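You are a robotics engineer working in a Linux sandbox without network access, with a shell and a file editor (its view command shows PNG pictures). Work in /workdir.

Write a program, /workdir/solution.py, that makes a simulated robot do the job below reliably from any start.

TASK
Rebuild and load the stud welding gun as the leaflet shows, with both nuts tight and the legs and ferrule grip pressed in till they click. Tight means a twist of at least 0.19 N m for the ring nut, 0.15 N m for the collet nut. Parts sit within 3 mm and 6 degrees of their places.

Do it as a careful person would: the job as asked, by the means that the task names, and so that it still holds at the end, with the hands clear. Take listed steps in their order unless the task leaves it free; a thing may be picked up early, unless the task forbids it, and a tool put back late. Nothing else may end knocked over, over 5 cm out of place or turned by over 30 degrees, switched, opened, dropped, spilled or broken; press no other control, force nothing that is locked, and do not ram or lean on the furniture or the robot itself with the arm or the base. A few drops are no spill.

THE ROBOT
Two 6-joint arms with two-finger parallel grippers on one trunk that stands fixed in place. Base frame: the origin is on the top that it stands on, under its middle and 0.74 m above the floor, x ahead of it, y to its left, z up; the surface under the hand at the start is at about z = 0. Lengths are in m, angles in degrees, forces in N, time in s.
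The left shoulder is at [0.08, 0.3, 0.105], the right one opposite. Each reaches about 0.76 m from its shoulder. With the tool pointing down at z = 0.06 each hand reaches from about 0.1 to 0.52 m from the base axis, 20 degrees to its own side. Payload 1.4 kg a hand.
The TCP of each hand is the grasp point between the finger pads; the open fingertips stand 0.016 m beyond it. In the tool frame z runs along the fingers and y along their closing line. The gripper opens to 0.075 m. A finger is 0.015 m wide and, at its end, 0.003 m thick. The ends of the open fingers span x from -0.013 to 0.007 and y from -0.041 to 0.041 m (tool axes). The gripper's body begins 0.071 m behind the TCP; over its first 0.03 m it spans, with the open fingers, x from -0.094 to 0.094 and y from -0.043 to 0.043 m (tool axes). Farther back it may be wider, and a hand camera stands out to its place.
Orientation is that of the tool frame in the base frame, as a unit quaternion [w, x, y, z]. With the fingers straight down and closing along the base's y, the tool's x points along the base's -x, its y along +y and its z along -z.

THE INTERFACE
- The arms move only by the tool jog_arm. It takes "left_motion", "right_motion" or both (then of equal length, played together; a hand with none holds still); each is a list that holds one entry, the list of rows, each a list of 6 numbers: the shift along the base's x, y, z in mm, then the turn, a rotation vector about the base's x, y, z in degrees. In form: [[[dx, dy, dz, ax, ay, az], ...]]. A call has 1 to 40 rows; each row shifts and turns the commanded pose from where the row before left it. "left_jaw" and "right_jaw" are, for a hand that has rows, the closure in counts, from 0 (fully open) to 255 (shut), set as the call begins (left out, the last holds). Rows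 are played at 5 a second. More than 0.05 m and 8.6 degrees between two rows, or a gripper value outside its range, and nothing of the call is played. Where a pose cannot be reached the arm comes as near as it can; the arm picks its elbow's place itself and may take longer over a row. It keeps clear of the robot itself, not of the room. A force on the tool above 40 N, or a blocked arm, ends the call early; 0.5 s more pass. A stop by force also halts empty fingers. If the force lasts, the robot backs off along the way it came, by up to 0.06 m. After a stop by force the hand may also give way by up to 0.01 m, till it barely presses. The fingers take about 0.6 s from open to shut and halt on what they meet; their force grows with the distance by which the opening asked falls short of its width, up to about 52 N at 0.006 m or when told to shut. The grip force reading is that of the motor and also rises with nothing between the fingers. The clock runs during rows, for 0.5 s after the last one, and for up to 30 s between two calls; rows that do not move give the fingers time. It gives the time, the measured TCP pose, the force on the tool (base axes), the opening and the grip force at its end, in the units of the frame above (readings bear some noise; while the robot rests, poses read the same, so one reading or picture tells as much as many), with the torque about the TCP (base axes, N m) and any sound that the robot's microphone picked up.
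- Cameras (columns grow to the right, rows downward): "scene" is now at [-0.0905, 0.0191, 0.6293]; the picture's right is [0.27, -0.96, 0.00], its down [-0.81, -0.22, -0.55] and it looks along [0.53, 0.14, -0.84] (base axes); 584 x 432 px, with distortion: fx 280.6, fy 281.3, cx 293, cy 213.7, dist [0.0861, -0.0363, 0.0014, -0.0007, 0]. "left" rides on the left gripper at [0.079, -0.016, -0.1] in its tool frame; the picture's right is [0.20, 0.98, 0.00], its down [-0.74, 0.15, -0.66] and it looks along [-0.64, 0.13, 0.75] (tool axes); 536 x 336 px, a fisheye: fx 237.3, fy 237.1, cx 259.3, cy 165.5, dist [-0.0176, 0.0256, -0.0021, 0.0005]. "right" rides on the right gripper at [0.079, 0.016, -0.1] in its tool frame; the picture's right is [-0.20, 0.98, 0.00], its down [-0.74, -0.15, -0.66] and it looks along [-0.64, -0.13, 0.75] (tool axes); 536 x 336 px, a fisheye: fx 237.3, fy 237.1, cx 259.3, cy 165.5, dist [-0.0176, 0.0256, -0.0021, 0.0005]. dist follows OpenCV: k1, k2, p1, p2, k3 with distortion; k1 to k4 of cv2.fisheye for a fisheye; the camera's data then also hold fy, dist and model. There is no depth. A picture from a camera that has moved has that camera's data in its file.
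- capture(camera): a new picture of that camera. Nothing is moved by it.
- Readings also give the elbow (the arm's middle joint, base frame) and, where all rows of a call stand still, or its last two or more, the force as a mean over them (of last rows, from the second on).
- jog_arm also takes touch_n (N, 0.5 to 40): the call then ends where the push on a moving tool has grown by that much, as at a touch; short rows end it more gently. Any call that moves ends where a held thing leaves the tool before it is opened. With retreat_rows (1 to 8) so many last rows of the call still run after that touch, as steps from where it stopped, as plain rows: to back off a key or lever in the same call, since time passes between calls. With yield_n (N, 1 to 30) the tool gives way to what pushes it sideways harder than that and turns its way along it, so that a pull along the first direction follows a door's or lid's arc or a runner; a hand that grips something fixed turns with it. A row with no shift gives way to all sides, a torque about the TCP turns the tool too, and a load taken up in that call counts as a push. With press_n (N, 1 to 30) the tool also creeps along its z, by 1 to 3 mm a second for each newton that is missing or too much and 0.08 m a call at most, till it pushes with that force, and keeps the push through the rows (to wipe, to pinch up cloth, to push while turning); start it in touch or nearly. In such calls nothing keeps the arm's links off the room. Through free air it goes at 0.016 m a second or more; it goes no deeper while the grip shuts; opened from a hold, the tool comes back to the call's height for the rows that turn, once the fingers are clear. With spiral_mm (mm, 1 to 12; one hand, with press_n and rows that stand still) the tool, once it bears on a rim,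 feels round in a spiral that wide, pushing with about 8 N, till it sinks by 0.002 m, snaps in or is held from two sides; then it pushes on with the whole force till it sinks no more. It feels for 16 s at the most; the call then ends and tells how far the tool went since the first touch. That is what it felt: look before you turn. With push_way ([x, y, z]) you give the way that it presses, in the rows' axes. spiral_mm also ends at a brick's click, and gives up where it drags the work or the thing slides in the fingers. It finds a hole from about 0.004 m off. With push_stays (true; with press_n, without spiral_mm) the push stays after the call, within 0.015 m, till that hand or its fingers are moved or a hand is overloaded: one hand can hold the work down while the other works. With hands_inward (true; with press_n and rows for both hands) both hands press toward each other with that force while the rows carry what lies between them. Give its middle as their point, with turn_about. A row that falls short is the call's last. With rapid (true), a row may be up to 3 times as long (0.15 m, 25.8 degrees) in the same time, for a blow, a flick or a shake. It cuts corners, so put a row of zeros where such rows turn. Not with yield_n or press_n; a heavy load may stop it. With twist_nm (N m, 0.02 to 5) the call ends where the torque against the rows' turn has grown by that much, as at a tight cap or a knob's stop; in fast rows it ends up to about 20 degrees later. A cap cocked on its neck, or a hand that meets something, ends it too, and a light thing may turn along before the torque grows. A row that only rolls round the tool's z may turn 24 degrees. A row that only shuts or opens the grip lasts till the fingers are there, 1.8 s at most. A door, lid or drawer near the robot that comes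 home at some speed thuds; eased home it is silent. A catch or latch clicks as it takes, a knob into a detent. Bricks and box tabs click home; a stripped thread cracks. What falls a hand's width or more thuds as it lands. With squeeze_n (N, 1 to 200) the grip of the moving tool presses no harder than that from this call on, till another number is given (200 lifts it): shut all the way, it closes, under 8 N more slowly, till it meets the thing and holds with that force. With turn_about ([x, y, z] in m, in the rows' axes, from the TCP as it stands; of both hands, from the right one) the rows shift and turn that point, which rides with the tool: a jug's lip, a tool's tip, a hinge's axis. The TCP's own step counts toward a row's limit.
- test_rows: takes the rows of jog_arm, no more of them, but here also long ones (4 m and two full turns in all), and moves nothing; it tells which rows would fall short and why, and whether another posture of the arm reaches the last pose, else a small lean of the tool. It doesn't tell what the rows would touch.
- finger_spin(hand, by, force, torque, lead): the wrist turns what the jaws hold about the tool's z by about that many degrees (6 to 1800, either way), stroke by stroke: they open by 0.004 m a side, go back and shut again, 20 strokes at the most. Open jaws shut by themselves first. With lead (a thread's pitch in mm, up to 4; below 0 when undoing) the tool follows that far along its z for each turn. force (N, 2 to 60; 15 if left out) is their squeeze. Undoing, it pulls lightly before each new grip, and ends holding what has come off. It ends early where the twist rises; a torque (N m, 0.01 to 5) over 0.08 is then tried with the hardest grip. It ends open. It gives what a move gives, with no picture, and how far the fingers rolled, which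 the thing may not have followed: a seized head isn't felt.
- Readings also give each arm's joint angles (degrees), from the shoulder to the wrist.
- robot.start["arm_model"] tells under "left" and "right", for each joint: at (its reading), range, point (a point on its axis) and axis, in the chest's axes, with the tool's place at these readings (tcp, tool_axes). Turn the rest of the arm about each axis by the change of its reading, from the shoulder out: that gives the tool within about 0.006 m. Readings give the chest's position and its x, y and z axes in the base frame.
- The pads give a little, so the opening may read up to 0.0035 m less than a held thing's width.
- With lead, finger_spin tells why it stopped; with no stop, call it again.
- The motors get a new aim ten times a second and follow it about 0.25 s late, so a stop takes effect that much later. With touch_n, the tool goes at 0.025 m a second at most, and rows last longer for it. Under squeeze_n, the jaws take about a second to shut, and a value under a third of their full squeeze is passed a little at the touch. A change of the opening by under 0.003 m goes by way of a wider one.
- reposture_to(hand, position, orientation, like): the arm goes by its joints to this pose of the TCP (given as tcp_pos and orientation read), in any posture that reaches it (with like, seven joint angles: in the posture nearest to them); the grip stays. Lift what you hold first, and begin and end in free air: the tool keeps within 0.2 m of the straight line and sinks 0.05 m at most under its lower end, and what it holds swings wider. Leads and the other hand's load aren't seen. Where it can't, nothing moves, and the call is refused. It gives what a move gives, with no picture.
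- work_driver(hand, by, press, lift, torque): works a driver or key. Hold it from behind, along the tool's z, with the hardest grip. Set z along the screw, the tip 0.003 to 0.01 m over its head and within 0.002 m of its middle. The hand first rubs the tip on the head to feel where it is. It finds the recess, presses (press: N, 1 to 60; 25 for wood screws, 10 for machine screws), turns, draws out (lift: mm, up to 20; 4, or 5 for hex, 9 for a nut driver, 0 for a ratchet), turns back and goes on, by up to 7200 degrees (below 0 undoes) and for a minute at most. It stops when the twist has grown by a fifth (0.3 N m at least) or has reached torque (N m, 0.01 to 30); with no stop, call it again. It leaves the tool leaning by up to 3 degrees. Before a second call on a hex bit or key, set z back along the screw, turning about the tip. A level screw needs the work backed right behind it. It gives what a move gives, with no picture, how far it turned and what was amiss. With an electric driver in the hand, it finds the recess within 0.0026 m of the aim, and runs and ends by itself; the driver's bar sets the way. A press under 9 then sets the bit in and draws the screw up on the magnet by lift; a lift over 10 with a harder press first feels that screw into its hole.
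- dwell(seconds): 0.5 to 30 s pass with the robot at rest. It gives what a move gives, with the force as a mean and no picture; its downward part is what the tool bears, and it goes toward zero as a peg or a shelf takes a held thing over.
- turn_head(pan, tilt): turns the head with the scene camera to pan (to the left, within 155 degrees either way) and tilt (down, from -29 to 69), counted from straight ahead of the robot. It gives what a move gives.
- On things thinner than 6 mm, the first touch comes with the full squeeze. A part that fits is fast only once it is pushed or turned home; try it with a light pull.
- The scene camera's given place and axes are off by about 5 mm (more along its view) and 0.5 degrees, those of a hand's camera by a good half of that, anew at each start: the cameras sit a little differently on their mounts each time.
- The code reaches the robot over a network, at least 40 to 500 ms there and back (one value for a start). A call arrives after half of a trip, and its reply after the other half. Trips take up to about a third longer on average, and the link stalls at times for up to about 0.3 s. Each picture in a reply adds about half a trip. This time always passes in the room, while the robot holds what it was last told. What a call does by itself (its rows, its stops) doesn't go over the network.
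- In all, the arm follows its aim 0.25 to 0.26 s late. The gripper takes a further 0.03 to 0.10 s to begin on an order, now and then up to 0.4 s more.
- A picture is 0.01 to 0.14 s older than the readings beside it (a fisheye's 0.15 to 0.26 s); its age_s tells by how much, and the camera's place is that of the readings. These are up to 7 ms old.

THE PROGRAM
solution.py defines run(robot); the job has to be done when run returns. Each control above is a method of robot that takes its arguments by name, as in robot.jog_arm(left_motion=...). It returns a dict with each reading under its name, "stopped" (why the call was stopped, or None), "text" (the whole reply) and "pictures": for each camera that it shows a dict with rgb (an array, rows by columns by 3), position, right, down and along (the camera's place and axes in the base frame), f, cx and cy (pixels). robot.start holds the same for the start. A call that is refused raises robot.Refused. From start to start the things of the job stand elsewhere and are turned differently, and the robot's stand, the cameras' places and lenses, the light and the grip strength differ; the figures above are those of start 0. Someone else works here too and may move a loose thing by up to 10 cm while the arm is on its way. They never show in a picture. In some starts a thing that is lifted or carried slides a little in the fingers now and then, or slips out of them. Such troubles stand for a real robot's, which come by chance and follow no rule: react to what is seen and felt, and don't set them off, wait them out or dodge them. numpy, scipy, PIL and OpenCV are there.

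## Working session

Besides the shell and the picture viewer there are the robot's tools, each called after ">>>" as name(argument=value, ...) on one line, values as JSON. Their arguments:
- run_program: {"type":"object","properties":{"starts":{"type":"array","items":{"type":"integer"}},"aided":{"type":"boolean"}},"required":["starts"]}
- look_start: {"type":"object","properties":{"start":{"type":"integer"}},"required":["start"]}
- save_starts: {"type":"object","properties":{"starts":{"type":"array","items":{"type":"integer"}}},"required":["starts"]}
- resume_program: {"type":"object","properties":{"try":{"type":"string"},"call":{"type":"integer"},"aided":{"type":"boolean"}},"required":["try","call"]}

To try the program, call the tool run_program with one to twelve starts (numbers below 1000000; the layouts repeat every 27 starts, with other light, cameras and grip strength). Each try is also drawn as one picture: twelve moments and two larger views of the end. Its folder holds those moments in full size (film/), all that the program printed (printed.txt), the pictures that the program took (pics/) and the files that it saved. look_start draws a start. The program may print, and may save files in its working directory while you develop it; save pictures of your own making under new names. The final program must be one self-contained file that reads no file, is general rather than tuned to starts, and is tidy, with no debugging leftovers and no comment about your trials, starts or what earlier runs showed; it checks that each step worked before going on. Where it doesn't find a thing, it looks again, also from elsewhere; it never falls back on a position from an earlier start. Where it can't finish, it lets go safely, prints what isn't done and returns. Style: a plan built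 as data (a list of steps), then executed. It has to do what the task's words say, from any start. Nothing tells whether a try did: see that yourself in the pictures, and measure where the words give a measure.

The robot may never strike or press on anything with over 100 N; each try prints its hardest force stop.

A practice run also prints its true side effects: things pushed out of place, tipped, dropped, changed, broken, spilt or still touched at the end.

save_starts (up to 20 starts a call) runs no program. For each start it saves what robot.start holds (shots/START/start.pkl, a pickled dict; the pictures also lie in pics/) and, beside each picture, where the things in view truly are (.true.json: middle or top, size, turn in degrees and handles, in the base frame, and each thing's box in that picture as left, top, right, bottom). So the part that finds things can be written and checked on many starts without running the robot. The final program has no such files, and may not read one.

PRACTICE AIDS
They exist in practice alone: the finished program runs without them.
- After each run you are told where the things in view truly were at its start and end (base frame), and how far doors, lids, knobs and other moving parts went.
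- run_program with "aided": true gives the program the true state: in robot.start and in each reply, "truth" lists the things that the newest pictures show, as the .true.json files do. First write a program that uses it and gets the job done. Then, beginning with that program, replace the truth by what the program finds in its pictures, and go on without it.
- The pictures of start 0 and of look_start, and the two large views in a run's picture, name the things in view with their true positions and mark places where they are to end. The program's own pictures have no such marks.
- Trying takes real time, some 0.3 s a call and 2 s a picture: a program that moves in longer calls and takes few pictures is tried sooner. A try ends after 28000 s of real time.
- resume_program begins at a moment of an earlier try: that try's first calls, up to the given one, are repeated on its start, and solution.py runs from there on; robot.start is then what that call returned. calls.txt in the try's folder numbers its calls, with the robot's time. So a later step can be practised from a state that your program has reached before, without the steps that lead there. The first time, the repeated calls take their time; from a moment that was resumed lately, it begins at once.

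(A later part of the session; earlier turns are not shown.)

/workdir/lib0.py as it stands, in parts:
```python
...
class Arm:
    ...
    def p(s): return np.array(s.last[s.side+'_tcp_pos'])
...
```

View /workdir/tmp/a.png

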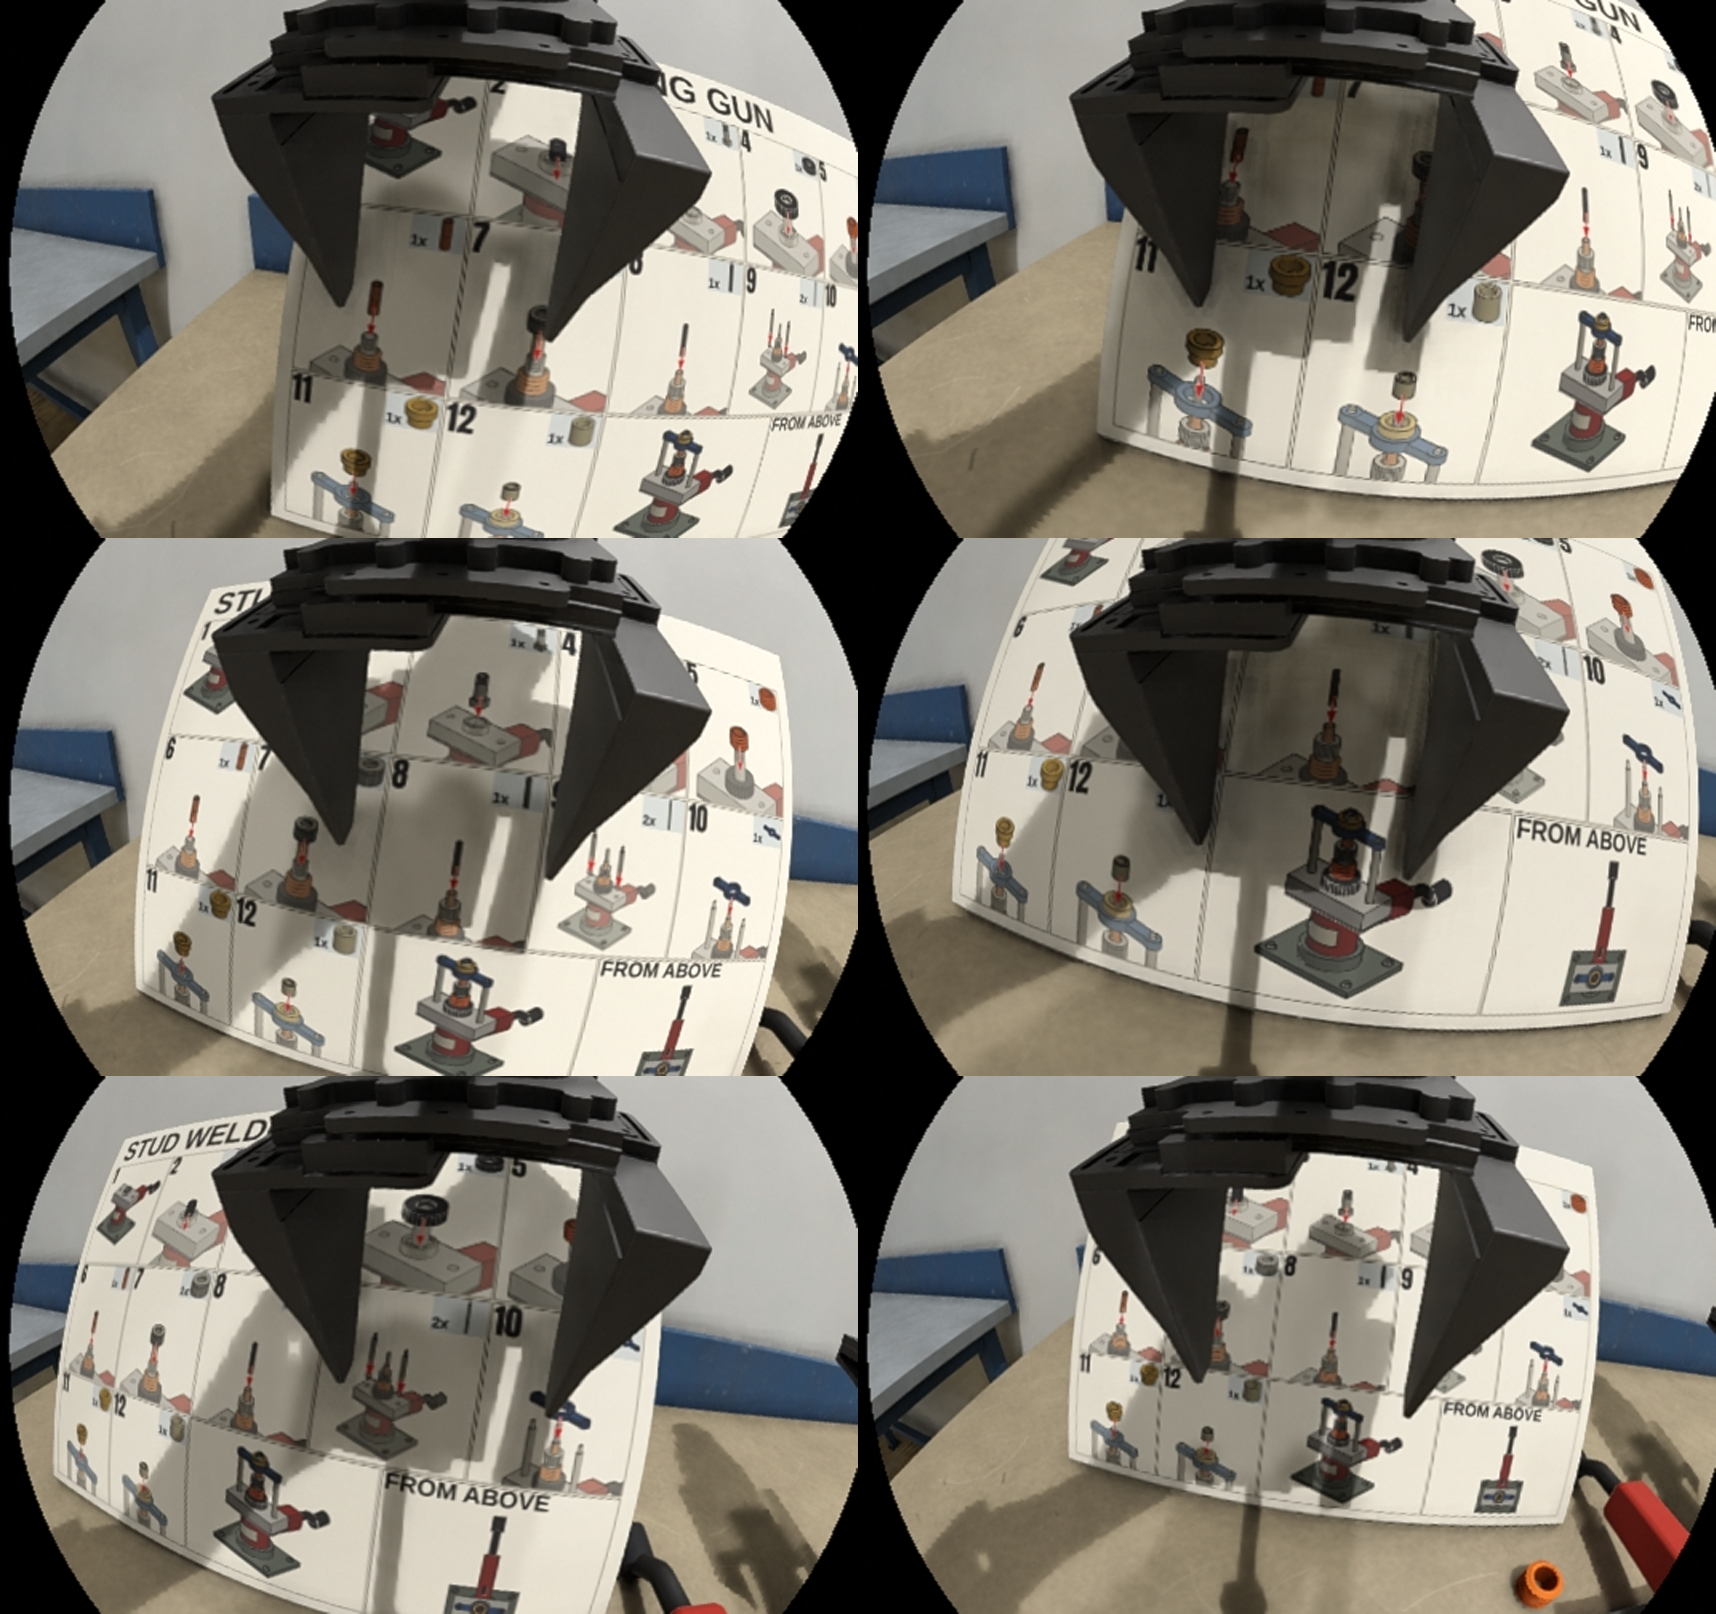

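```bash
cd /workdir; cat > tmp/kin0.py <<'EOF'
import pickle,numpy as np
from scipy.spatial.transform import Rotation as Rot
np.set_printoptions(precision=4,suppress=True,linewidth=150)
for s in (0,3,21):
  d=pickle.load(open(f'shots/{s}/start.pkl','rb'))
  for side in ('left','right'):
    m=d['arm_model'][side]
    idx=[0,1,3,4,5,6]
    at=np.array(m['at'])[idx];P=np.array(m['point'])[idx];A=np.array(m['axis'])[idx]
    ref=np.array([0,0,90,90,90,0.])
    P=np.vstack([P,m['tcp']]);TA=np.array(m['tool_axes'])
    for i in range(6):
        R=Rot.from_rotvec(A[i]/np.linalg.norm(A[i])*np.radians(ref[i]-at[i])).as_matrix()
        P[i+1:]=(P[i+1:]-P[i])@R.T+P[i];A[i+1:]=A[i+1:]@R.T;TA=TA@R.T
    print(s,side);print(np.hstack([P[:6],A]));print(P[6],TA.ravel())
EOF
python3 tmp/kin0.py
```

```text
0 left
[[ 0.06    0.3    -0.0409  0.      0.     -1.    ]
 [ 0.08    0.3    -0.     -0.0001  1.      0.    ]
 [ 0.08    0.3     0.264  -0.0001  1.      0.    ]
 [ 0.325   0.3     0.3241 -0.0001  1.     -0.    ]
 [ 0.3645  0.3001  0.25    1.      0.0001  0.    ]
 [ 0.325   0.3     0.2147  0.      0.      1.    ]]
[0.281  0.3001 0.0838] [-1.      0.     -0.     -0.      1.      0.0001 -0.     -0.     -1.    ]
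0 right
[[ 0.06   -0.3    -0.0409  0.      0.      1.    ]
 [ 0.08   -0.3    -0.      0.      1.      0.    ]
 [ 0.08   -0.3     0.264   0.      1.      0.    ]
 [ 0.3249 -0.3     0.3241  0.      1.     -0.    ]
 [ 0.3644 -0.3     0.25   -1.     -0.     -0.    ]
 [ 0.325  -0.3     0.2147  0.      0.     -1.    ]]
[ 0.2809 -0.3     0.0838] [-1.  0. -0.  0.  1.  0.  0.  0. -1.]
3 left
[[ 0.06    0.3    -0.0409  0.      0.     -1.    ]
 [ 0.08    0.3     0.     -0.      1.      0.    ]
 [ 0.08    0.3     0.264  -0.      1.      0.    ]
 [ 0.325   0.3     0.324  -0.      1.      0.    ]
 [ 0.3645  0.3     0.25    1.      0.     -0.0001]
 [ 0.325   0.3     0.2147  0.0002  0.      1.    ]]
[0.281  0.3    0.0837] [-1.     -0.      0.0002 -0.      1.     -0.0001 -0.0002 -0.     -1.    ]
3 right
[[ 0.06   -0.3    -0.0409  0.      0.      1.    ]
 [ 0.08   -0.3     0.     -0.0001  1.      0.    ]
 [ 0.08   -0.3     0.2641 -0.0001  1.     -0.    ]
 [ 0.325  -0.2999  0.324  -0.0001  1.     -0.    ]
 [ 0.3644 -0.3     0.2501 -1.     -0.0001 -0.0001]
 [ 0.325  -0.3     0.2147  0.      0.0001 -1.    ]]
[ 0.281  -0.3     0.0838] [-1.     -0.     -0.     -0.      1.     -0.      0.      0.0001 -1.    ]
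21 left
[[ 0.06    0.3    -0.0409  0.      0.     -1.    ]
 [ 0.08    0.3     0.     -0.0001  1.      0.    ]
 [ 0.0799  0.3     0.264  -0.0001  1.      0.    ]
 [ 0.325   0.3     0.324  -0.0001  1.     -0.    ]
 [ 0.3645  0.3     0.25    1.      0.0001 -0.0001]
 [ 0.325   0.3     0.2147  0.      0.      1.    ]]
[0.281  0.3    0.0837] [-1.     -0.0001  0.     -0.      1.     -0.     -0.     -0.     -1.    ]
21 right
[[ 0.06   -0.3    -0.0409  0.      0.      1.    ]
 [ 0.08   -0.3    -0.      0.      1.      0.    ]
 [ 0.08   -0.3     0.264   0.      1.      0.    ]
 [ 0.325  -0.3     0.324   0.      1.      0.    ]
 [ 0.3645 -0.3     0.2501 -1.     -0.     -0.    ]
 [ 0.325  -0.3001  0.2147 -0.      0.     -1.    ]]
[ 0.281  -0.3     0.0837] [-1.     -0.0001  0.      0.      1.      0.0001 -0.      0.     -1.    ]
```

```bash
cd /workdir; cat > kin.py <<'EOF'
import numpy as np
from scipy.spatial.transform import Rotation as Rot
np.set_printoptions(precision=4,suppress=True,linewidth=170)
def qR(q): return Rot.from_quat([q[1],q[2],q[3],q[0]]).as_matrix()
def rv(v): return Rot.from_rotvec(np.radians(v)).as_matrix()
def rlog(R): return np.degrees(Rot.from_matrix(R).as_rotvec())
def Rx(a): c,s=np.cos(np.radians(a)),np.sin(np.radians(a)); return np.array([[1,0,0],[0,c,-s],[0,s,c]])
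def Ry(a): c,s=np.cos(np.radians(a)),np.sin(np.radians(a)); return np.array([[c,0,s],[0,1,0],[-s,0,c]])
def Rz(a): c,s=np.cos(np.radians(a)),np.sin(np.radians(a)); return np.array([[c,-s,0],[s,c,0],[0,0,1]])
DOWN=np.diag([-1.,1,-1])
def down(yaw=0,pitch=0): return Rz(yaw)@Ry(-pitch)@DOWN
BASE={'left':np.array([0.06,0.3,0.105]),'right':np.array([0.06,-0.3,0.105])}
LO={'left':np.array([-173,-88,-88,-178,-88,-118.]),'right':np.array([-148,-88,-88,-178,-88,-118.])}
HI={'left':np.array([148,118,85,-2,88,118.]),'right':np.array([173,118,85,-2,88,118.])}
L1=0.264;FX,FZ=0.245,0.06;L2=np.hypot(FX,FZ);AF=np.degrees(np.arctan2(FX,FZ));LW=0.074
TOOL=np.array([-0.044,0,-0.1663])
def from_read(side,j):
    s=1 if side=='right' else -1
    return np.array([s*j[0],j[1],j[3]-90,j[4]-90,-s*(j[5]-90),-s*j[6]])
def fk(side,a,full=False):
    R=Rz(a[0]);p=BASE[side]+R@[0.02,0,0];P=[BASE[side],p];A=[np.array([0,0,1.]),R[:,1],R[:,1],R[:,1]]
    R=R@Ry(a[1]);p=p+R@[0,0,L1];P.append(p)
    R=R@Ry(a[2]);p=p+R@[FX,0,FZ];P.append(p)
    R=R@Ry(a[3]);p=p+R@[0,0,-LW];P+= [p,p];A.append(R[:,0])
    R=R@Rx(a[4]);A.append(R[:,2])
    R=R@Rz(a[5]);p=p+R@TOOL
    if full: return p,R@DOWN,np.array(P),np.array(A)
    return p,R@DOWN
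def ik(side,p,R):
    M=R@DOWN;w=p-M@TOOL-BASE[side]
    a1=np.degrees(np.arctan2(w[1],w[0]));N=Rz(-a1)@M
    a5=np.degrees(np.arcsin(np.clip(-N[1,2],-1,1)));s=np.degrees(np.arctan2(N[0,2],N[2,2]));a6=np.degrees(np.arctan2(N[1,0],N[1,1]))
    r=np.hypot(w[0],w[1])-0.02+LW*np.sin(np.radians(s));z=w[2]+LW*np.cos(np.radians(s));d=np.hypot(r,z)
    c=(L1*L1+d*d-L2*L2)/(2*L1*d)
    if abs(c)>1: return None
    a2=np.degrees(np.arctan2(r,z)-np.arccos(c))
    f=np.degrees(np.arctan2(r-L1*np.sin(np.radians(a2)),z-L1*np.cos(np.radians(a2))))-AF
    return np.array([a1,a2,f-a2,s-f,a5,a6])
def margin(side,p,R):
    a=ik(side,np.array(p,float),R)
    return -99 if a is None else min((a-LO[side]).min(),(HI[side]-a).min())
def radial(side,p): return np.degrees(np.arctan2(p[1]-BASE[side][1],p[0]-BASE[side][0]))
EOF
cat > tmp/t.py <<'EOF'
import sys;sys.path.insert(0,'/workdir')
from kin import *
import pickle
for s in (0,3,21,25,33):
  d=pickle.load(open(f'shots/{s}/start.pkl','rb'))
  for side in ('left','right'):
    a=from_read(side,d[side+'_joint angles']);p,R=fk(side,a)
    print(d['chest position'],(p-d[side+'_tcp_pos'])*1000,rlog(R@qR(d[side+'_orientation']).T),ik(side,np.array(d[side+'_tcp_pos']),qR(d[side+'_orientation']))-a)
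for th in (0,5,10,15,20,25,30,40):
  for yaw in (0,45,90,110):
    out=[]
    for r in (0.12,0.16,0.2,0.25,0.3,0.35,0.4,0.45,0.5,0.55):
        zs=[z for z in np.arange(0,0.4,0.002) if margin('left',[0.06+r,0.3,z],down(yaw,th))>=0]
        out.append('%3d-%3d'%(zs[0]*1000,zs[-1]*1000) if zs else '   -   ')
    print(th,'%3d'%yaw,*out)
EOF
python3 tmp/t.py
```

```text
[-0.0, 0.0001, 0.105] [-0.1638  0.0432 -0.37  ] [-0.0341  0.1171 -0.0114] [-0.0201 -0.0724 -0.0014 -0.0433  0.0347  0.0319]
[-0.0, 0.0001, 0.105] [-0.0816  0.1397 -0.0662] [ 0.0398 -0.0002  0.023 ] [-0.0067  0.0223 -0.0479  0.0261 -0.0393 -0.0174]
[-0.0001, -0.0001, 0.105] [-0.0693  0.2386  0.0525] [-0.0743 -0.0167 -0.0206] [-0.0669  0.0333 -0.0333  0.0158  0.075   0.0867]
[-0.0001, -0.0001, 0.105] [-0.4261  0.1044  0.1223] [-0.0101  0.0513 -0.0092] [-0.0267  0.0436 -0.0464 -0.0492 -0.0017  0.0359]
[0.0, -0.0, 0.105] [ 0.2301 -0.1211  0.4594] [ 0.0336 -0.0912  0.0037] [ 0.0326  0.0009  0.1232 -0.0414 -0.0505 -0.0377]
[0.0, -0.0, 0.105] [-0.4571  0.2774 -0.112 ] [ 0.0276 -0.0295  0.1062] [-0.0435  0.1452 -0.2324  0.1164 -0.0253 -0.0635]
[-0.0001, -0.0001, 0.105] [ 0.1062 -0.0144  0.2263] [ 0.0368 -0.0486 -0.0671] [ 0.0268  0.0057  0.0528 -0.0189 -0.0467  0.0395]
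[-0.0001, -0.0001, 0.105] [0.323  0.461  0.2046] [ 0.0272 -0.0995  0.0073] [-0.0576  0.0175  0.0407  0.0419 -0.0278  0.0496]
[-0.0, 0.0002, 0.1053] [0.1357 0.0977 0.2449] [ 0.078  -0.0437 -0.0237] [ 0.022   0.007   0.055  -0.0189 -0.0783 -0.0009]
[-0.0, 0.0002, 0.1053] [ 0.0534 -0.1883  0.2128] [ 0.0274  0.0449 -0.062 ] [ 0.0478 -0.0625  0.1303 -0.1124 -0.0281  0.0136]
0   0   0-158   0-172   0-178   0-178   0-168   0-146   0-110   0- 50    -       -   
0  45   0-154   0-168   0-176   0-178   0-170   0-152   0-120   0- 68    -       -   
0  90   0-140   0-160   0-172   0-178   0-176   0-164   0-142   0-104   0- 36    -   
0 110   0-130   0-152   0-168   0-178   0-178   0-170   0-150   0-118   0- 62    -   
5   0   0-170   0-186   0-194   0-198   0-190   0-172   0-142   0- 92    -       -   
5  45   0-162   0-178   0-188   0-192   0-186   0-170   0-142   0- 96   0-  2    -   
5  90   0-138   0-158   0-170   0-178   0-176   0-164   0-140   0-102   0- 36    -   
5 110   0-124   0-146   0-160   0-170   0-170   0-160   0-138   0-104   0- 44    -   
10   0   0-182   0-200   0-212   0-218   0-212   0-198   0-172   0-128   0- 46    -   
10  45   0-168   0-188   0-200   0-206   0-202   0-188   0-164   0-122   0- 46    -   
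10  90   0-134   0-156   0-168   0-176   0-174   0-162   0-140   0-102   0- 36    -   
10 110   0-118   0-138   0-152   0-160   0-160   0-148   0-126   0- 90   0- 26    -   
15   0   0-194   0-216   0-230   0-238   0-236   0-224   0-200   0-162   0- 94    -   
15  45   0-174   0-196   0-210   0-220   0-218   0-206   0-184   0-146   0- 80    -   
15  90   0-128   0-150   0-164   0-172   0-172   0-160   0-138   0-100   0- 34    -   
15 110   0-108   0-130   0-144   0-150   0-148   0-136   0-112   0- 74   0-  4    -   
20   0   0-210   0-234   0-248   0-258   0-258   0-250   0-228   0-194   0-134   0- 28
20  45   0-178   0-204   0-222   0-232   0-232   0-224   0-204   0-170   0-110    -   
20  90   0-120   0-144   0-158   0-168   0-168   0-156   0-134   0- 96   0- 30    -   
20 110    -      0-120   0-132   0-140   0-136   0-124   0- 98   0- 56    -       -   
25   0   0-226   0-252   0-268   0-280   0-282   0-274   0-256   0-224   0-170   0- 84
25  45   0-180   0-212   0-232   0-246   0-248   0-242   0-224   0-192   0-138   0- 36
25  90   0-108   0-134   0-152   0-162   0-162   0-152   0-130   0- 92   0- 26    -   
25 110    -       -       -       -      0-122   0-108   0- 82   0- 36    -       -   
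30   0   0-244   0-272   0-290   0-302   0-306   0-300   0-282   0-252   0-202   0-130
30  45   0-176   0-216   0-240   0-258   0-264   0-258   0-242   0-214   0-164   0- 76
30  90   0- 96   0-124   0-142   0-154   0-156   0-146   0-124   0- 88   0- 20    -   
30 110    -       -       -       -       -       -       -       -       -       -   
40   0   0-286   0-316   0-336   0-350   0-354   0-348   0-332   0-304   0-262   0-206
40  45   0-144   0-214   0-254   0-282   0-294   0-294   0-282   0-256   0-212   0-142
40  90    -       -      0-120   0-134   0-138   0-130   0-110   0- 72   0-  0    -   
40 110    -       -       -       -       -       -       -       -       -       -   
```

```bash
cd /workdir; cat > cam.py <<'EOF'
import numpy as np,cv2,json
def load_pic(base):
    d=json.load(open(base+'.json'));d['rgb']=cv2.imread(base+'.png')[:,:,::-1].copy();return d
class Cam:
    def __init__(s,d):
        s.p=np.array(d['position'],float);U,_,V=np.linalg.svd(np.array([d['right'],d['down'],d['along']],float).T);s.R=U@V
        s.f=np.array([d['f'],d['fy']]);s.c=np.array([d['cx'],d['cy']]);s.k=np.array(d['dist'],float);s.fish=d['model']=='fisheye';s.rgb=d.get('rgb')
    def pc(s,X):
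        X=np.asarray(X,float)
        if s.fish:
            r=np.hypot(X[...,0],X[...,1])+1e-12;t=np.arctan2(r,X[...,2]);t2=t*t;k=s.k
            return X[...,:2]*(t*(1+t2*(k[0]+t2*(k[1]+t2*(k[2]+t2*k[3]))))/r)[...,None]*s.f+s.c
        x,y=X[...,0]/X[...,2],X[...,1]/X[...,2];r2=x*x+y*y;k=s.k;g=1+r2*(k[0]+r2*(k[1]+r2*k[4]))
        return np.stack([x*g+2*k[2]*x*y+k[3]*(r2+2*x*x),y*g+k[2]*(r2+2*y*y)+2*k[3]*x*y],-1)*s.f+s.c
    def proj(s,X): return s.pc((np.asarray(X,float)-s.p)@s.R)
    def rayc(s,uv):
        m=(np.asarray(uv,float)-s.c)/s.f;k=s.k
        if s.fish:
            d=np.linalg.norm(m,axis=-1)+1e-12;t=d.copy()
            for _ in range(10): t2=t*t;t=d/(1+t2*(k[0]+t2*(k[1]+t2*(k[2]+t2*k[3]))))
            return np.concatenate([m*(np.sin(t)/d)[...,None],np.cos(t)[...,None]],-1)
        n=m.copy()
        for _ in range(15):
            X=np.concatenate([n,np.ones(n.shape[:-1]+(1,))],-1);n=n+(m-(s.pc(X)-s.c)/s.f)
        X=np.concatenate([n,np.ones(n.shape[:-1]+(1,))],-1);return X/np.linalg.norm(X,axis=-1,keepdims=True)
    def ray(s,uv): return s.rayc(uv)@s.R.T
    def onz(s,uv,z=0):
        d=s.ray(uv);return s.p+d*((z-s.p[2])/d[...,2])[...,None]
EOF
cat > tmp/t.py <<'EOF'
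import sys;sys.path.insert(0,'/workdir')
from kin import *;from cam import *
import pickle
ims=[]
for s in (1,6,7,8,21,3):
  d=pickle.load(open(f'shots/{s}/start.pkl','rb'));c=Cam(d['pictures']['scene'])
  T=json.load(open(f'shots/{s}/pics/000_scene.true.json'))['things'];st=[t for t in T if 'weld stud' in t['name']][0]
  g=np.array(st['centre'])+Rz(st['yaw']+90)@[0,0.235,0.03]
  u=c.proj(g).astype(int);im=c.rgb[u[1]-60:u[1]+50,u[0]-55:u[0]+55,::-1];print(s,st['centre'],g,u)
  ims.append(cv2.resize(im,None,fx=5,fy=5,interpolation=cv2.INTER_CUBIC))
cv2.imwrite('tmp/a.png',np.vstack([np.hstack(ims[:3]),np.hstack(ims[3:])]))
EOF
python3 tmp/t.py
```

```text
1 [0.38, -0.245, 0.029] [ 0.38  -0.01   0.059] [293 181]
6 [0.38, -0.145, 0.029] [0.38  0.09  0.059] [272 188]
7 [0.38, -0.145, 0.029] [0.38  0.09  0.059] [314 201]
8 [0.38, -0.195, 0.029] [0.38  0.04  0.059] [293 164]
21 [0.442, -0.117, 0.029] [0.2758 0.0492 0.059 ] [291 232]
3 [0.237, -0.018, 0.029] [0.4032 0.1482 0.059 ] [296 170]
```

View /workdir/tmp/a.png

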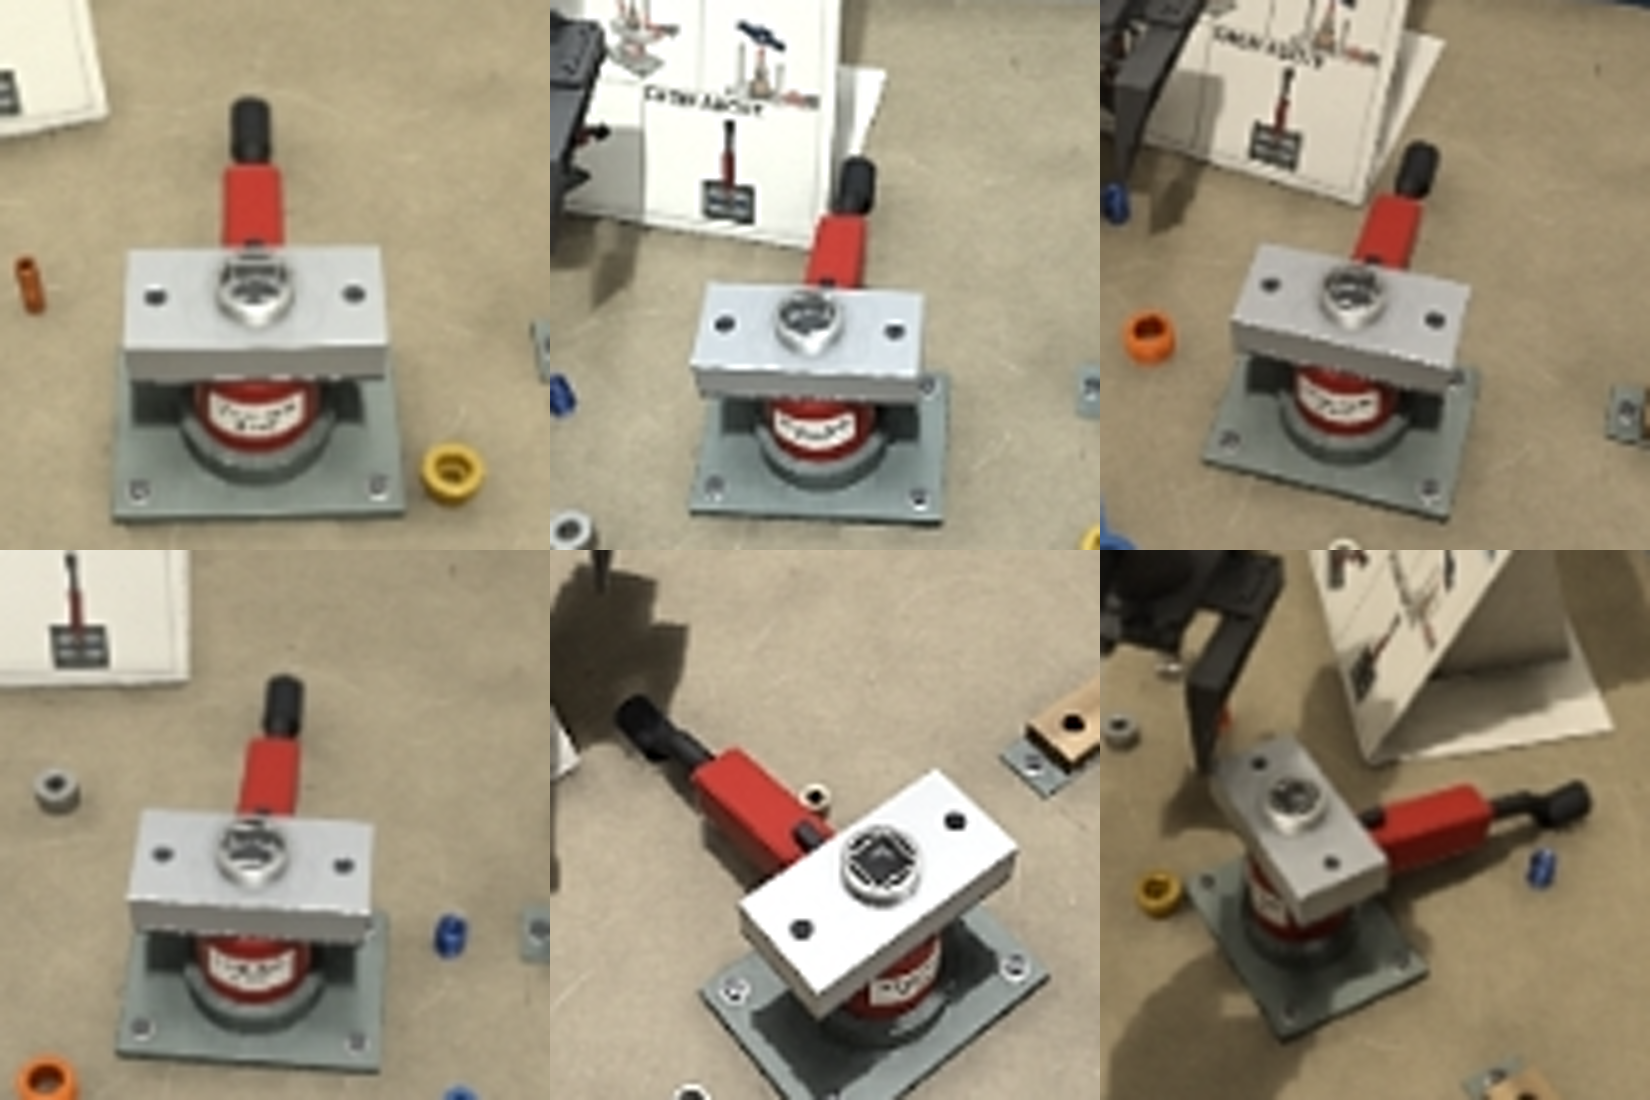

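```bash
cd /workdir; cat > lib1.py <<'EOF'
import sys,pickle,json
from kin import *
LOG=[]
class Arm:
    def __init__(s,robot,side):
        s.r=robot;s.side=side;s.last=robot.start
        s.cp=s.p.copy();s.cR=s.R.copy()
    @property
    def p(s): return np.array(s.last[s.side+'_tcp_pos'])
    @property
    def R(s): return qR(s.last[s.side+'_orientation'])
    @property
    def F(s): return np.array(s.last[s.side+'_force'])
    def play(s,poses,jaw=None,pad=0,quiet=False,**kw):
        rows=[];p0,R0=s.cp,s.cR
        for p,R in poses:
            if margin(s.side,p,R)<0: print('LIMIT',p,ik(s.side,p,R))
            rows.append([*map(float,(p-p0)*1000),*map(float,rlog(R@R0.T))]);p0,R0=p,R
        rows+=[[0.]*6]*pad
        if jaw is not None: kw[s.side+'_jaw']=int(jaw)
        s.cp,s.cR=p0,R0
        while rows:
            s.last=s.r.jog_arm(**{s.side+'_motion':[rows[:40]]},**kw); rows=rows[40:]
            if s.last['stopped']:
                if 'measured one' in s.last['stopped']: s.cp,s.cR=s.p,s.R
                break
        s.show(quiet)
        return s.last
    def show(s,quiet=False):
        extra={k:v for k,v in s.last.items() if not any(x in k for x in ('tcp_pos','orientation','_force','torque','_width','joint angles','elbow','chest','head pan','time_s','text','pictures','truth','stopped','joints allow'))}
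        if not quiet or extra or s.last['stopped']:
          print(s.side[0],'t',s.last['time_s'],'cmd',s.cp.round(4),'err',((s.p-s.cp)*1000).round(1),rlog(s.R@s.cR.T).round(1),'dq',(ik(s.side,s.p,s.R)-ik(s.side,s.cp,s.cR)).round(2),'F',s.last[s.side+'_force'],'T',s.last[s.side+'_ft_torque'],'w',s.last[s.side+'_width'],s.last[s.side+'_grip_force'],s.last['stopped'] or '',extra or '')
        LOG.append(('move',s.side,s.cp,s.cR,{k:v for k,v in s.last.items() if k not in('pictures',)}))
    def line(s,p,R=None,step=30,ast=7,**kw):
        R=s.cR if R is None else R;p=np.array(p,float)
        w=rlog(R@s.cR.T);n=int(max(1,np.ceil(np.linalg.norm(p-s.cp)*1000/step),np.ceil(np.linalg.norm(w)/ast)))
        return s.play([(s.cp+(p-s.cp)*t,rv(w*t)@s.cR) for t in np.arange(1,n+1)/n],**kw)
    def joint(s,p,R=None,a=None,**kw):
        a0=ik(s.side,s.cp,s.cR);a1=ik(s.side,np.array(p,float),R) if a is None else np.array(a,float)
        for n in range(1,200):
            P=[fk(s.side,a0+(a1-a0)*t) for t in np.arange(0,n+1)/n]
            if all(np.linalg.norm(x[0]-y[0])<0.04 and np.linalg.norm(rlog(x[1]@y[1].T))<8 for x,y in zip(P,P[1:])): break
        return s.play(P[1:],**kw)
    def snap(s,cam=None,tag=''):
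        r=s.r.capture(camera=cam or s.side);pic=r['pictures'][cam or s.side]
        LOG.append(('pic',cam or s.side,tag,pic,{k:v for k,v in s.last.items() if k not in('pictures',)},r.get('truth'),s.cp,s.cR));return pic
def save(): pickle.dump(LOG,open('log.pkl','wb'))
EOF
cat > solution.py <<'EOF'
import sys
sys.path.insert(0,'/workdir')
from lib1 import *
def run(robot):
    L=Arm(robot,'left');R=Arm(robot,'right')
    L.line(L.cp,pad=2)
    L.line([0.33,0.295,0.16],down(0,15),pad=2)
    for ax in range(3):
        for d in [2]*5+[-2]*10+[2]*5:
            v=np.zeros(3);v[ax]=d/1000
            L.line(L.cp+v)
    g=np.array([0.38,0.10,0.085])
    yaw0=radial('left',g)
    for (yaw,pitch,off) in [(0,15,(0,0,.07)),(0,15,(0,0,.04)),(0,0,(0,0,.04)),(30,10,(0,0,.04)),(60,5,(0,0,.04)),(-30,10,(0,0,.04)),(-60,10,(0,0,.04)),(0,30,(0,0,.04)),(0,30,(0,0,.08)),(30,30,(0,0,.08)),(-30,30,(0,0,.08)),(0,40,(-.03,0,.07)),(30,45,(-.04,0,.06)),(0,20,(-.04,.02,.09)),(0,20,(.03,-.02,.09)),(0,20,(.0,-.04,.06)),(0,20,(.0,.04,.06))]:
        L.joint(g+off,down(yaw0+yaw,pitch),pad=2);L.snap(tag='gun')
    L.joint([0.3,0.22,0.18],down(0,20))
    T={t['name']:np.array(t['centre']) for t in robot.start['truth']}
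    for n in ['plunge spring','gun piston','collet nut','dust bellows','ring nut']:
        p=T[n];yaw=radial('left',p)
        top=p[2]*2
        L.joint(p*[1,1,0]+[0,0,0.14],down(yaw,10))
        for pitch,h in ((0,0.06),(20,0.04)):
            L.line(p*[1,1,0]+[0,0,max(top+h-0.02,0.085 if n in('plunge spring','collet nut') else 0)],down(yaw,pitch),pad=2);L.snap(tag=n)
        L.line(p*[1,1,0]+[0,0,0.14],down(yaw,10))
    R.line([0.36,-0.3,0.2],down(0,25))
    for n in ['stud collet','ferrule grip','ceramic ferrule','foot plate']:
        p=T[n];yaw=radial('right',p)
        R.joint(p*[1,1,0]+[0,0,0.19],down(yaw,25),pad=2);R.snap(tag=n)
        if n in('stud collet','ferrule grip'):
            for pitch,h in ((0,0.06),(20,0.04)):
                R.line(p*[1,1,0]+[0,0,p[2]*2+h-0.015],down(yaw,pitch),pad=2);R.snap(tag=n)
            R.line(p*[1,1,0]+[0,0,0.19],down(yaw,25))
    save()
EOF
```

```text
(no output)
```

>>> run_program(starts=[6], aided=true)

```text
start 6: the program ran to its end; ended at 134 s after 146 calls; force stops 0; side effects: none; picture: runs/005_start6/film.png
truly, at the start (base frame, m): plunge spring middle [0.35, 0.269, 0.011], turned 132.0 degrees; gun piston middle [0.306, 0.285, 0.029], turned -148.0 degrees; dust bellows middle [0.191, 0.169, 0.011], turned -109.0 degrees; stud collet middle [0.248, -0.117, 0.019], turned -8.0 degrees; long weld stud middle [0.38, -0.145, 0.029], turned -90.0 degrees; foot plate middle [0.476, -0.176, 0.006], turned -127.0 degrees; ceramic ferrule middle [0.331, -0.252, 0.008], turned 65.0 degrees; ring nut middle [0.171, 0.037, 0.008], turned 31.0 degrees; collet nut middle [0.254, 0.239, 0.008], turned 78.0 degrees; gun leg middle [0.38, -0.195, 0.063], turned -90.0 degrees; gun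 leg middle [0.38, -0.245, 0.063], turned -90.0 degrees; ferrule grip middle [0.257, -0.071, 0.01], turned -126.0 degrees; leaflet middle [0.61, 0.311, 0.133], turned -98.0 degrees
truly, at the end (base frame, m): plunge spring middle [0.35, 0.269, 0.011], turned 132.0 degrees; gun piston middle [0.306, 0.285, 0.029], turned -148.0 degrees; dust bellows middle [0.191, 0.169, 0.011], turned -109.0 degrees; stud collet middle [0.248, -0.117, 0.019], turned -8.0 degrees; foot plate middle [0.476, -0.176, 0.006], turned -127.0 degrees; ceramic ferrule middle [0.331, -0.252, 0.008], turned 65.0 degrees; ring nut middle [0.171, 0.037, 0.008], turned 31.0 degrees; collet nut middle [0.254, 0.239, 0.008], turned 78.0 degrees; gun leg middle [0.38, -0.195, 0.063], turned -90.0 degrees; gun leg middle [0.38, -0.245, 0.063], turned -90.0 degrees; ferrule grip middle [0.257, -0.071, 0.01], turned -126.0 degrees
each, approached as far as the arm can': 'row 3 (row 3: the arm would meet the other arm; short by 0.019 m and 5.0 degrees)'}
r t 123.6 cmd [ 0.248 -0.117  0.063] err [ 2.9 -2.3 45.5] [ 7.2 -7.7 -1. ] dq [ -0.67 -11.24   0.33   0.41  -0.26  -0.2 ] F [2.2, 1.0, 0.4] T [-0.01, 0.03, -0.03] w 0.0753 0.0  {'left_mean force': [-0.72, 1.18, -1.01], 'right_mean force': [1.56, 1.22, 1.4]}
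r t 125.1 cmd [ 0.248 -0.117  0.19 ] err [  3.2  -0.4 -16.9] [ 5.5 -5.8 -0.6] dq [ -0.47  -7.81  11.74 -11.95  -0.14  -0.11] F [0.3, -0.5, -1.9] T [0.02, -0.04, -0.02] w 0.0753 0.1  {'right hand out of reach, approached as far as the arm can': 'row 3 (row 3: the arm would meet the other arm; short by 0.007 m and 0.0 degrees)'}
r t 126.1 cmd [ 0.257 -0.071  0.19 ] err [ -2.5 -22.1 -14.6] [ 6.1 -5.5 -2.7] dq [ -2.5  -12.01  15.45 -11.6   -0.09  -0.17] F [-1.1, -1.3, -1.3] T [-0.03, 0.03, 0.01] w 0.0753 0.0  {'right hand out of reach, approached as far as the arm can': 'row 2 (row 2: the arm would meet the other arm; short by 0.02 m and 2.0 degrees)'}
r t 127.0 cmd [ 0.257 -0.071  0.065] err [ -1.4 -20.3 106.3] [ 23.8 -21.5  -2.5] dq [ -2.36 -33.61  12.77 -11.26  -0.19  -0.16] F [-0.2, -1.4, -0.6] T [-0.01, 0.01, -0.01] w 0.0753 0.0  {'right hand out of reach, approached as far as the arm can': 'row 1 (row 1: the arm would meet the other arm; short by 0.019 m and 4.0 degrees)'}
r t 128.8 cmd [ 0.257 -0.071  0.045] err [ -1.7 -21.3 109.3] [ 24.3 -20.8  -2.6] dq [ -3.18 -35.04  12.62  -9.59   1.08  -0.13] F [0.3, 1.6, 1.4] T [-0.02, 0.0, 0.02] w 0.0753 0.0  {'left_mean force': [-0.71, 1.29, -1.09], 'right_mean force': [0.26, 1.11, 1.31]}
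r t 129.8 cmd [ 0.257 -0.071  0.19 ] err [ -1.9 -21.9 -25.1] [ 20.7 -17.6  -2.5] dq [ -3.24 -29.01  36.9  -35.04   1.1   -0.03] F [-0.5, 0.2, -1.1] T [0.04, -0.04, 0.0] w 0.0753 0.2  {'right hand out of reach, approached as far as the arm can': 'row 1 (row 1: the arm would meet the other arm; short by 0.012 m and 0.0 degrees)'}
r t 132.0 cmd [ 0.331 -0.252  0.19 ] err [  1.9 -23.3 -15.3] [  5.3 -28.3  -2.5] dq [ -7.22 -26.92  32.27 -34.02   4.46   2.24] F [1.3, 0.7, 1.5] T [-0.02, -0.01, -0.06] w 0.0753 0.1  {'left_mean force': [-0.51, 0.64, -1.11], 'right_mean force': [1.46, 1.05, 1.57]}
r t 134.1 cmd [ 0.476 -0.176  0.19 ] err [ -6.5 -22.9 -19.5] [  8.3 -26.4  -2.2] dq [ -3.33 -28.72  51.97 -50.86   1.55   0.06] F [-2.3, 0.0, -2.4] T [0.01, 0.04, 0.0] w 0.0753 0.1  {'left_mean force': [-0.36, 0.62, -0.54], 'right_mean force': [-2.54, -1.05, -1.63]}
```

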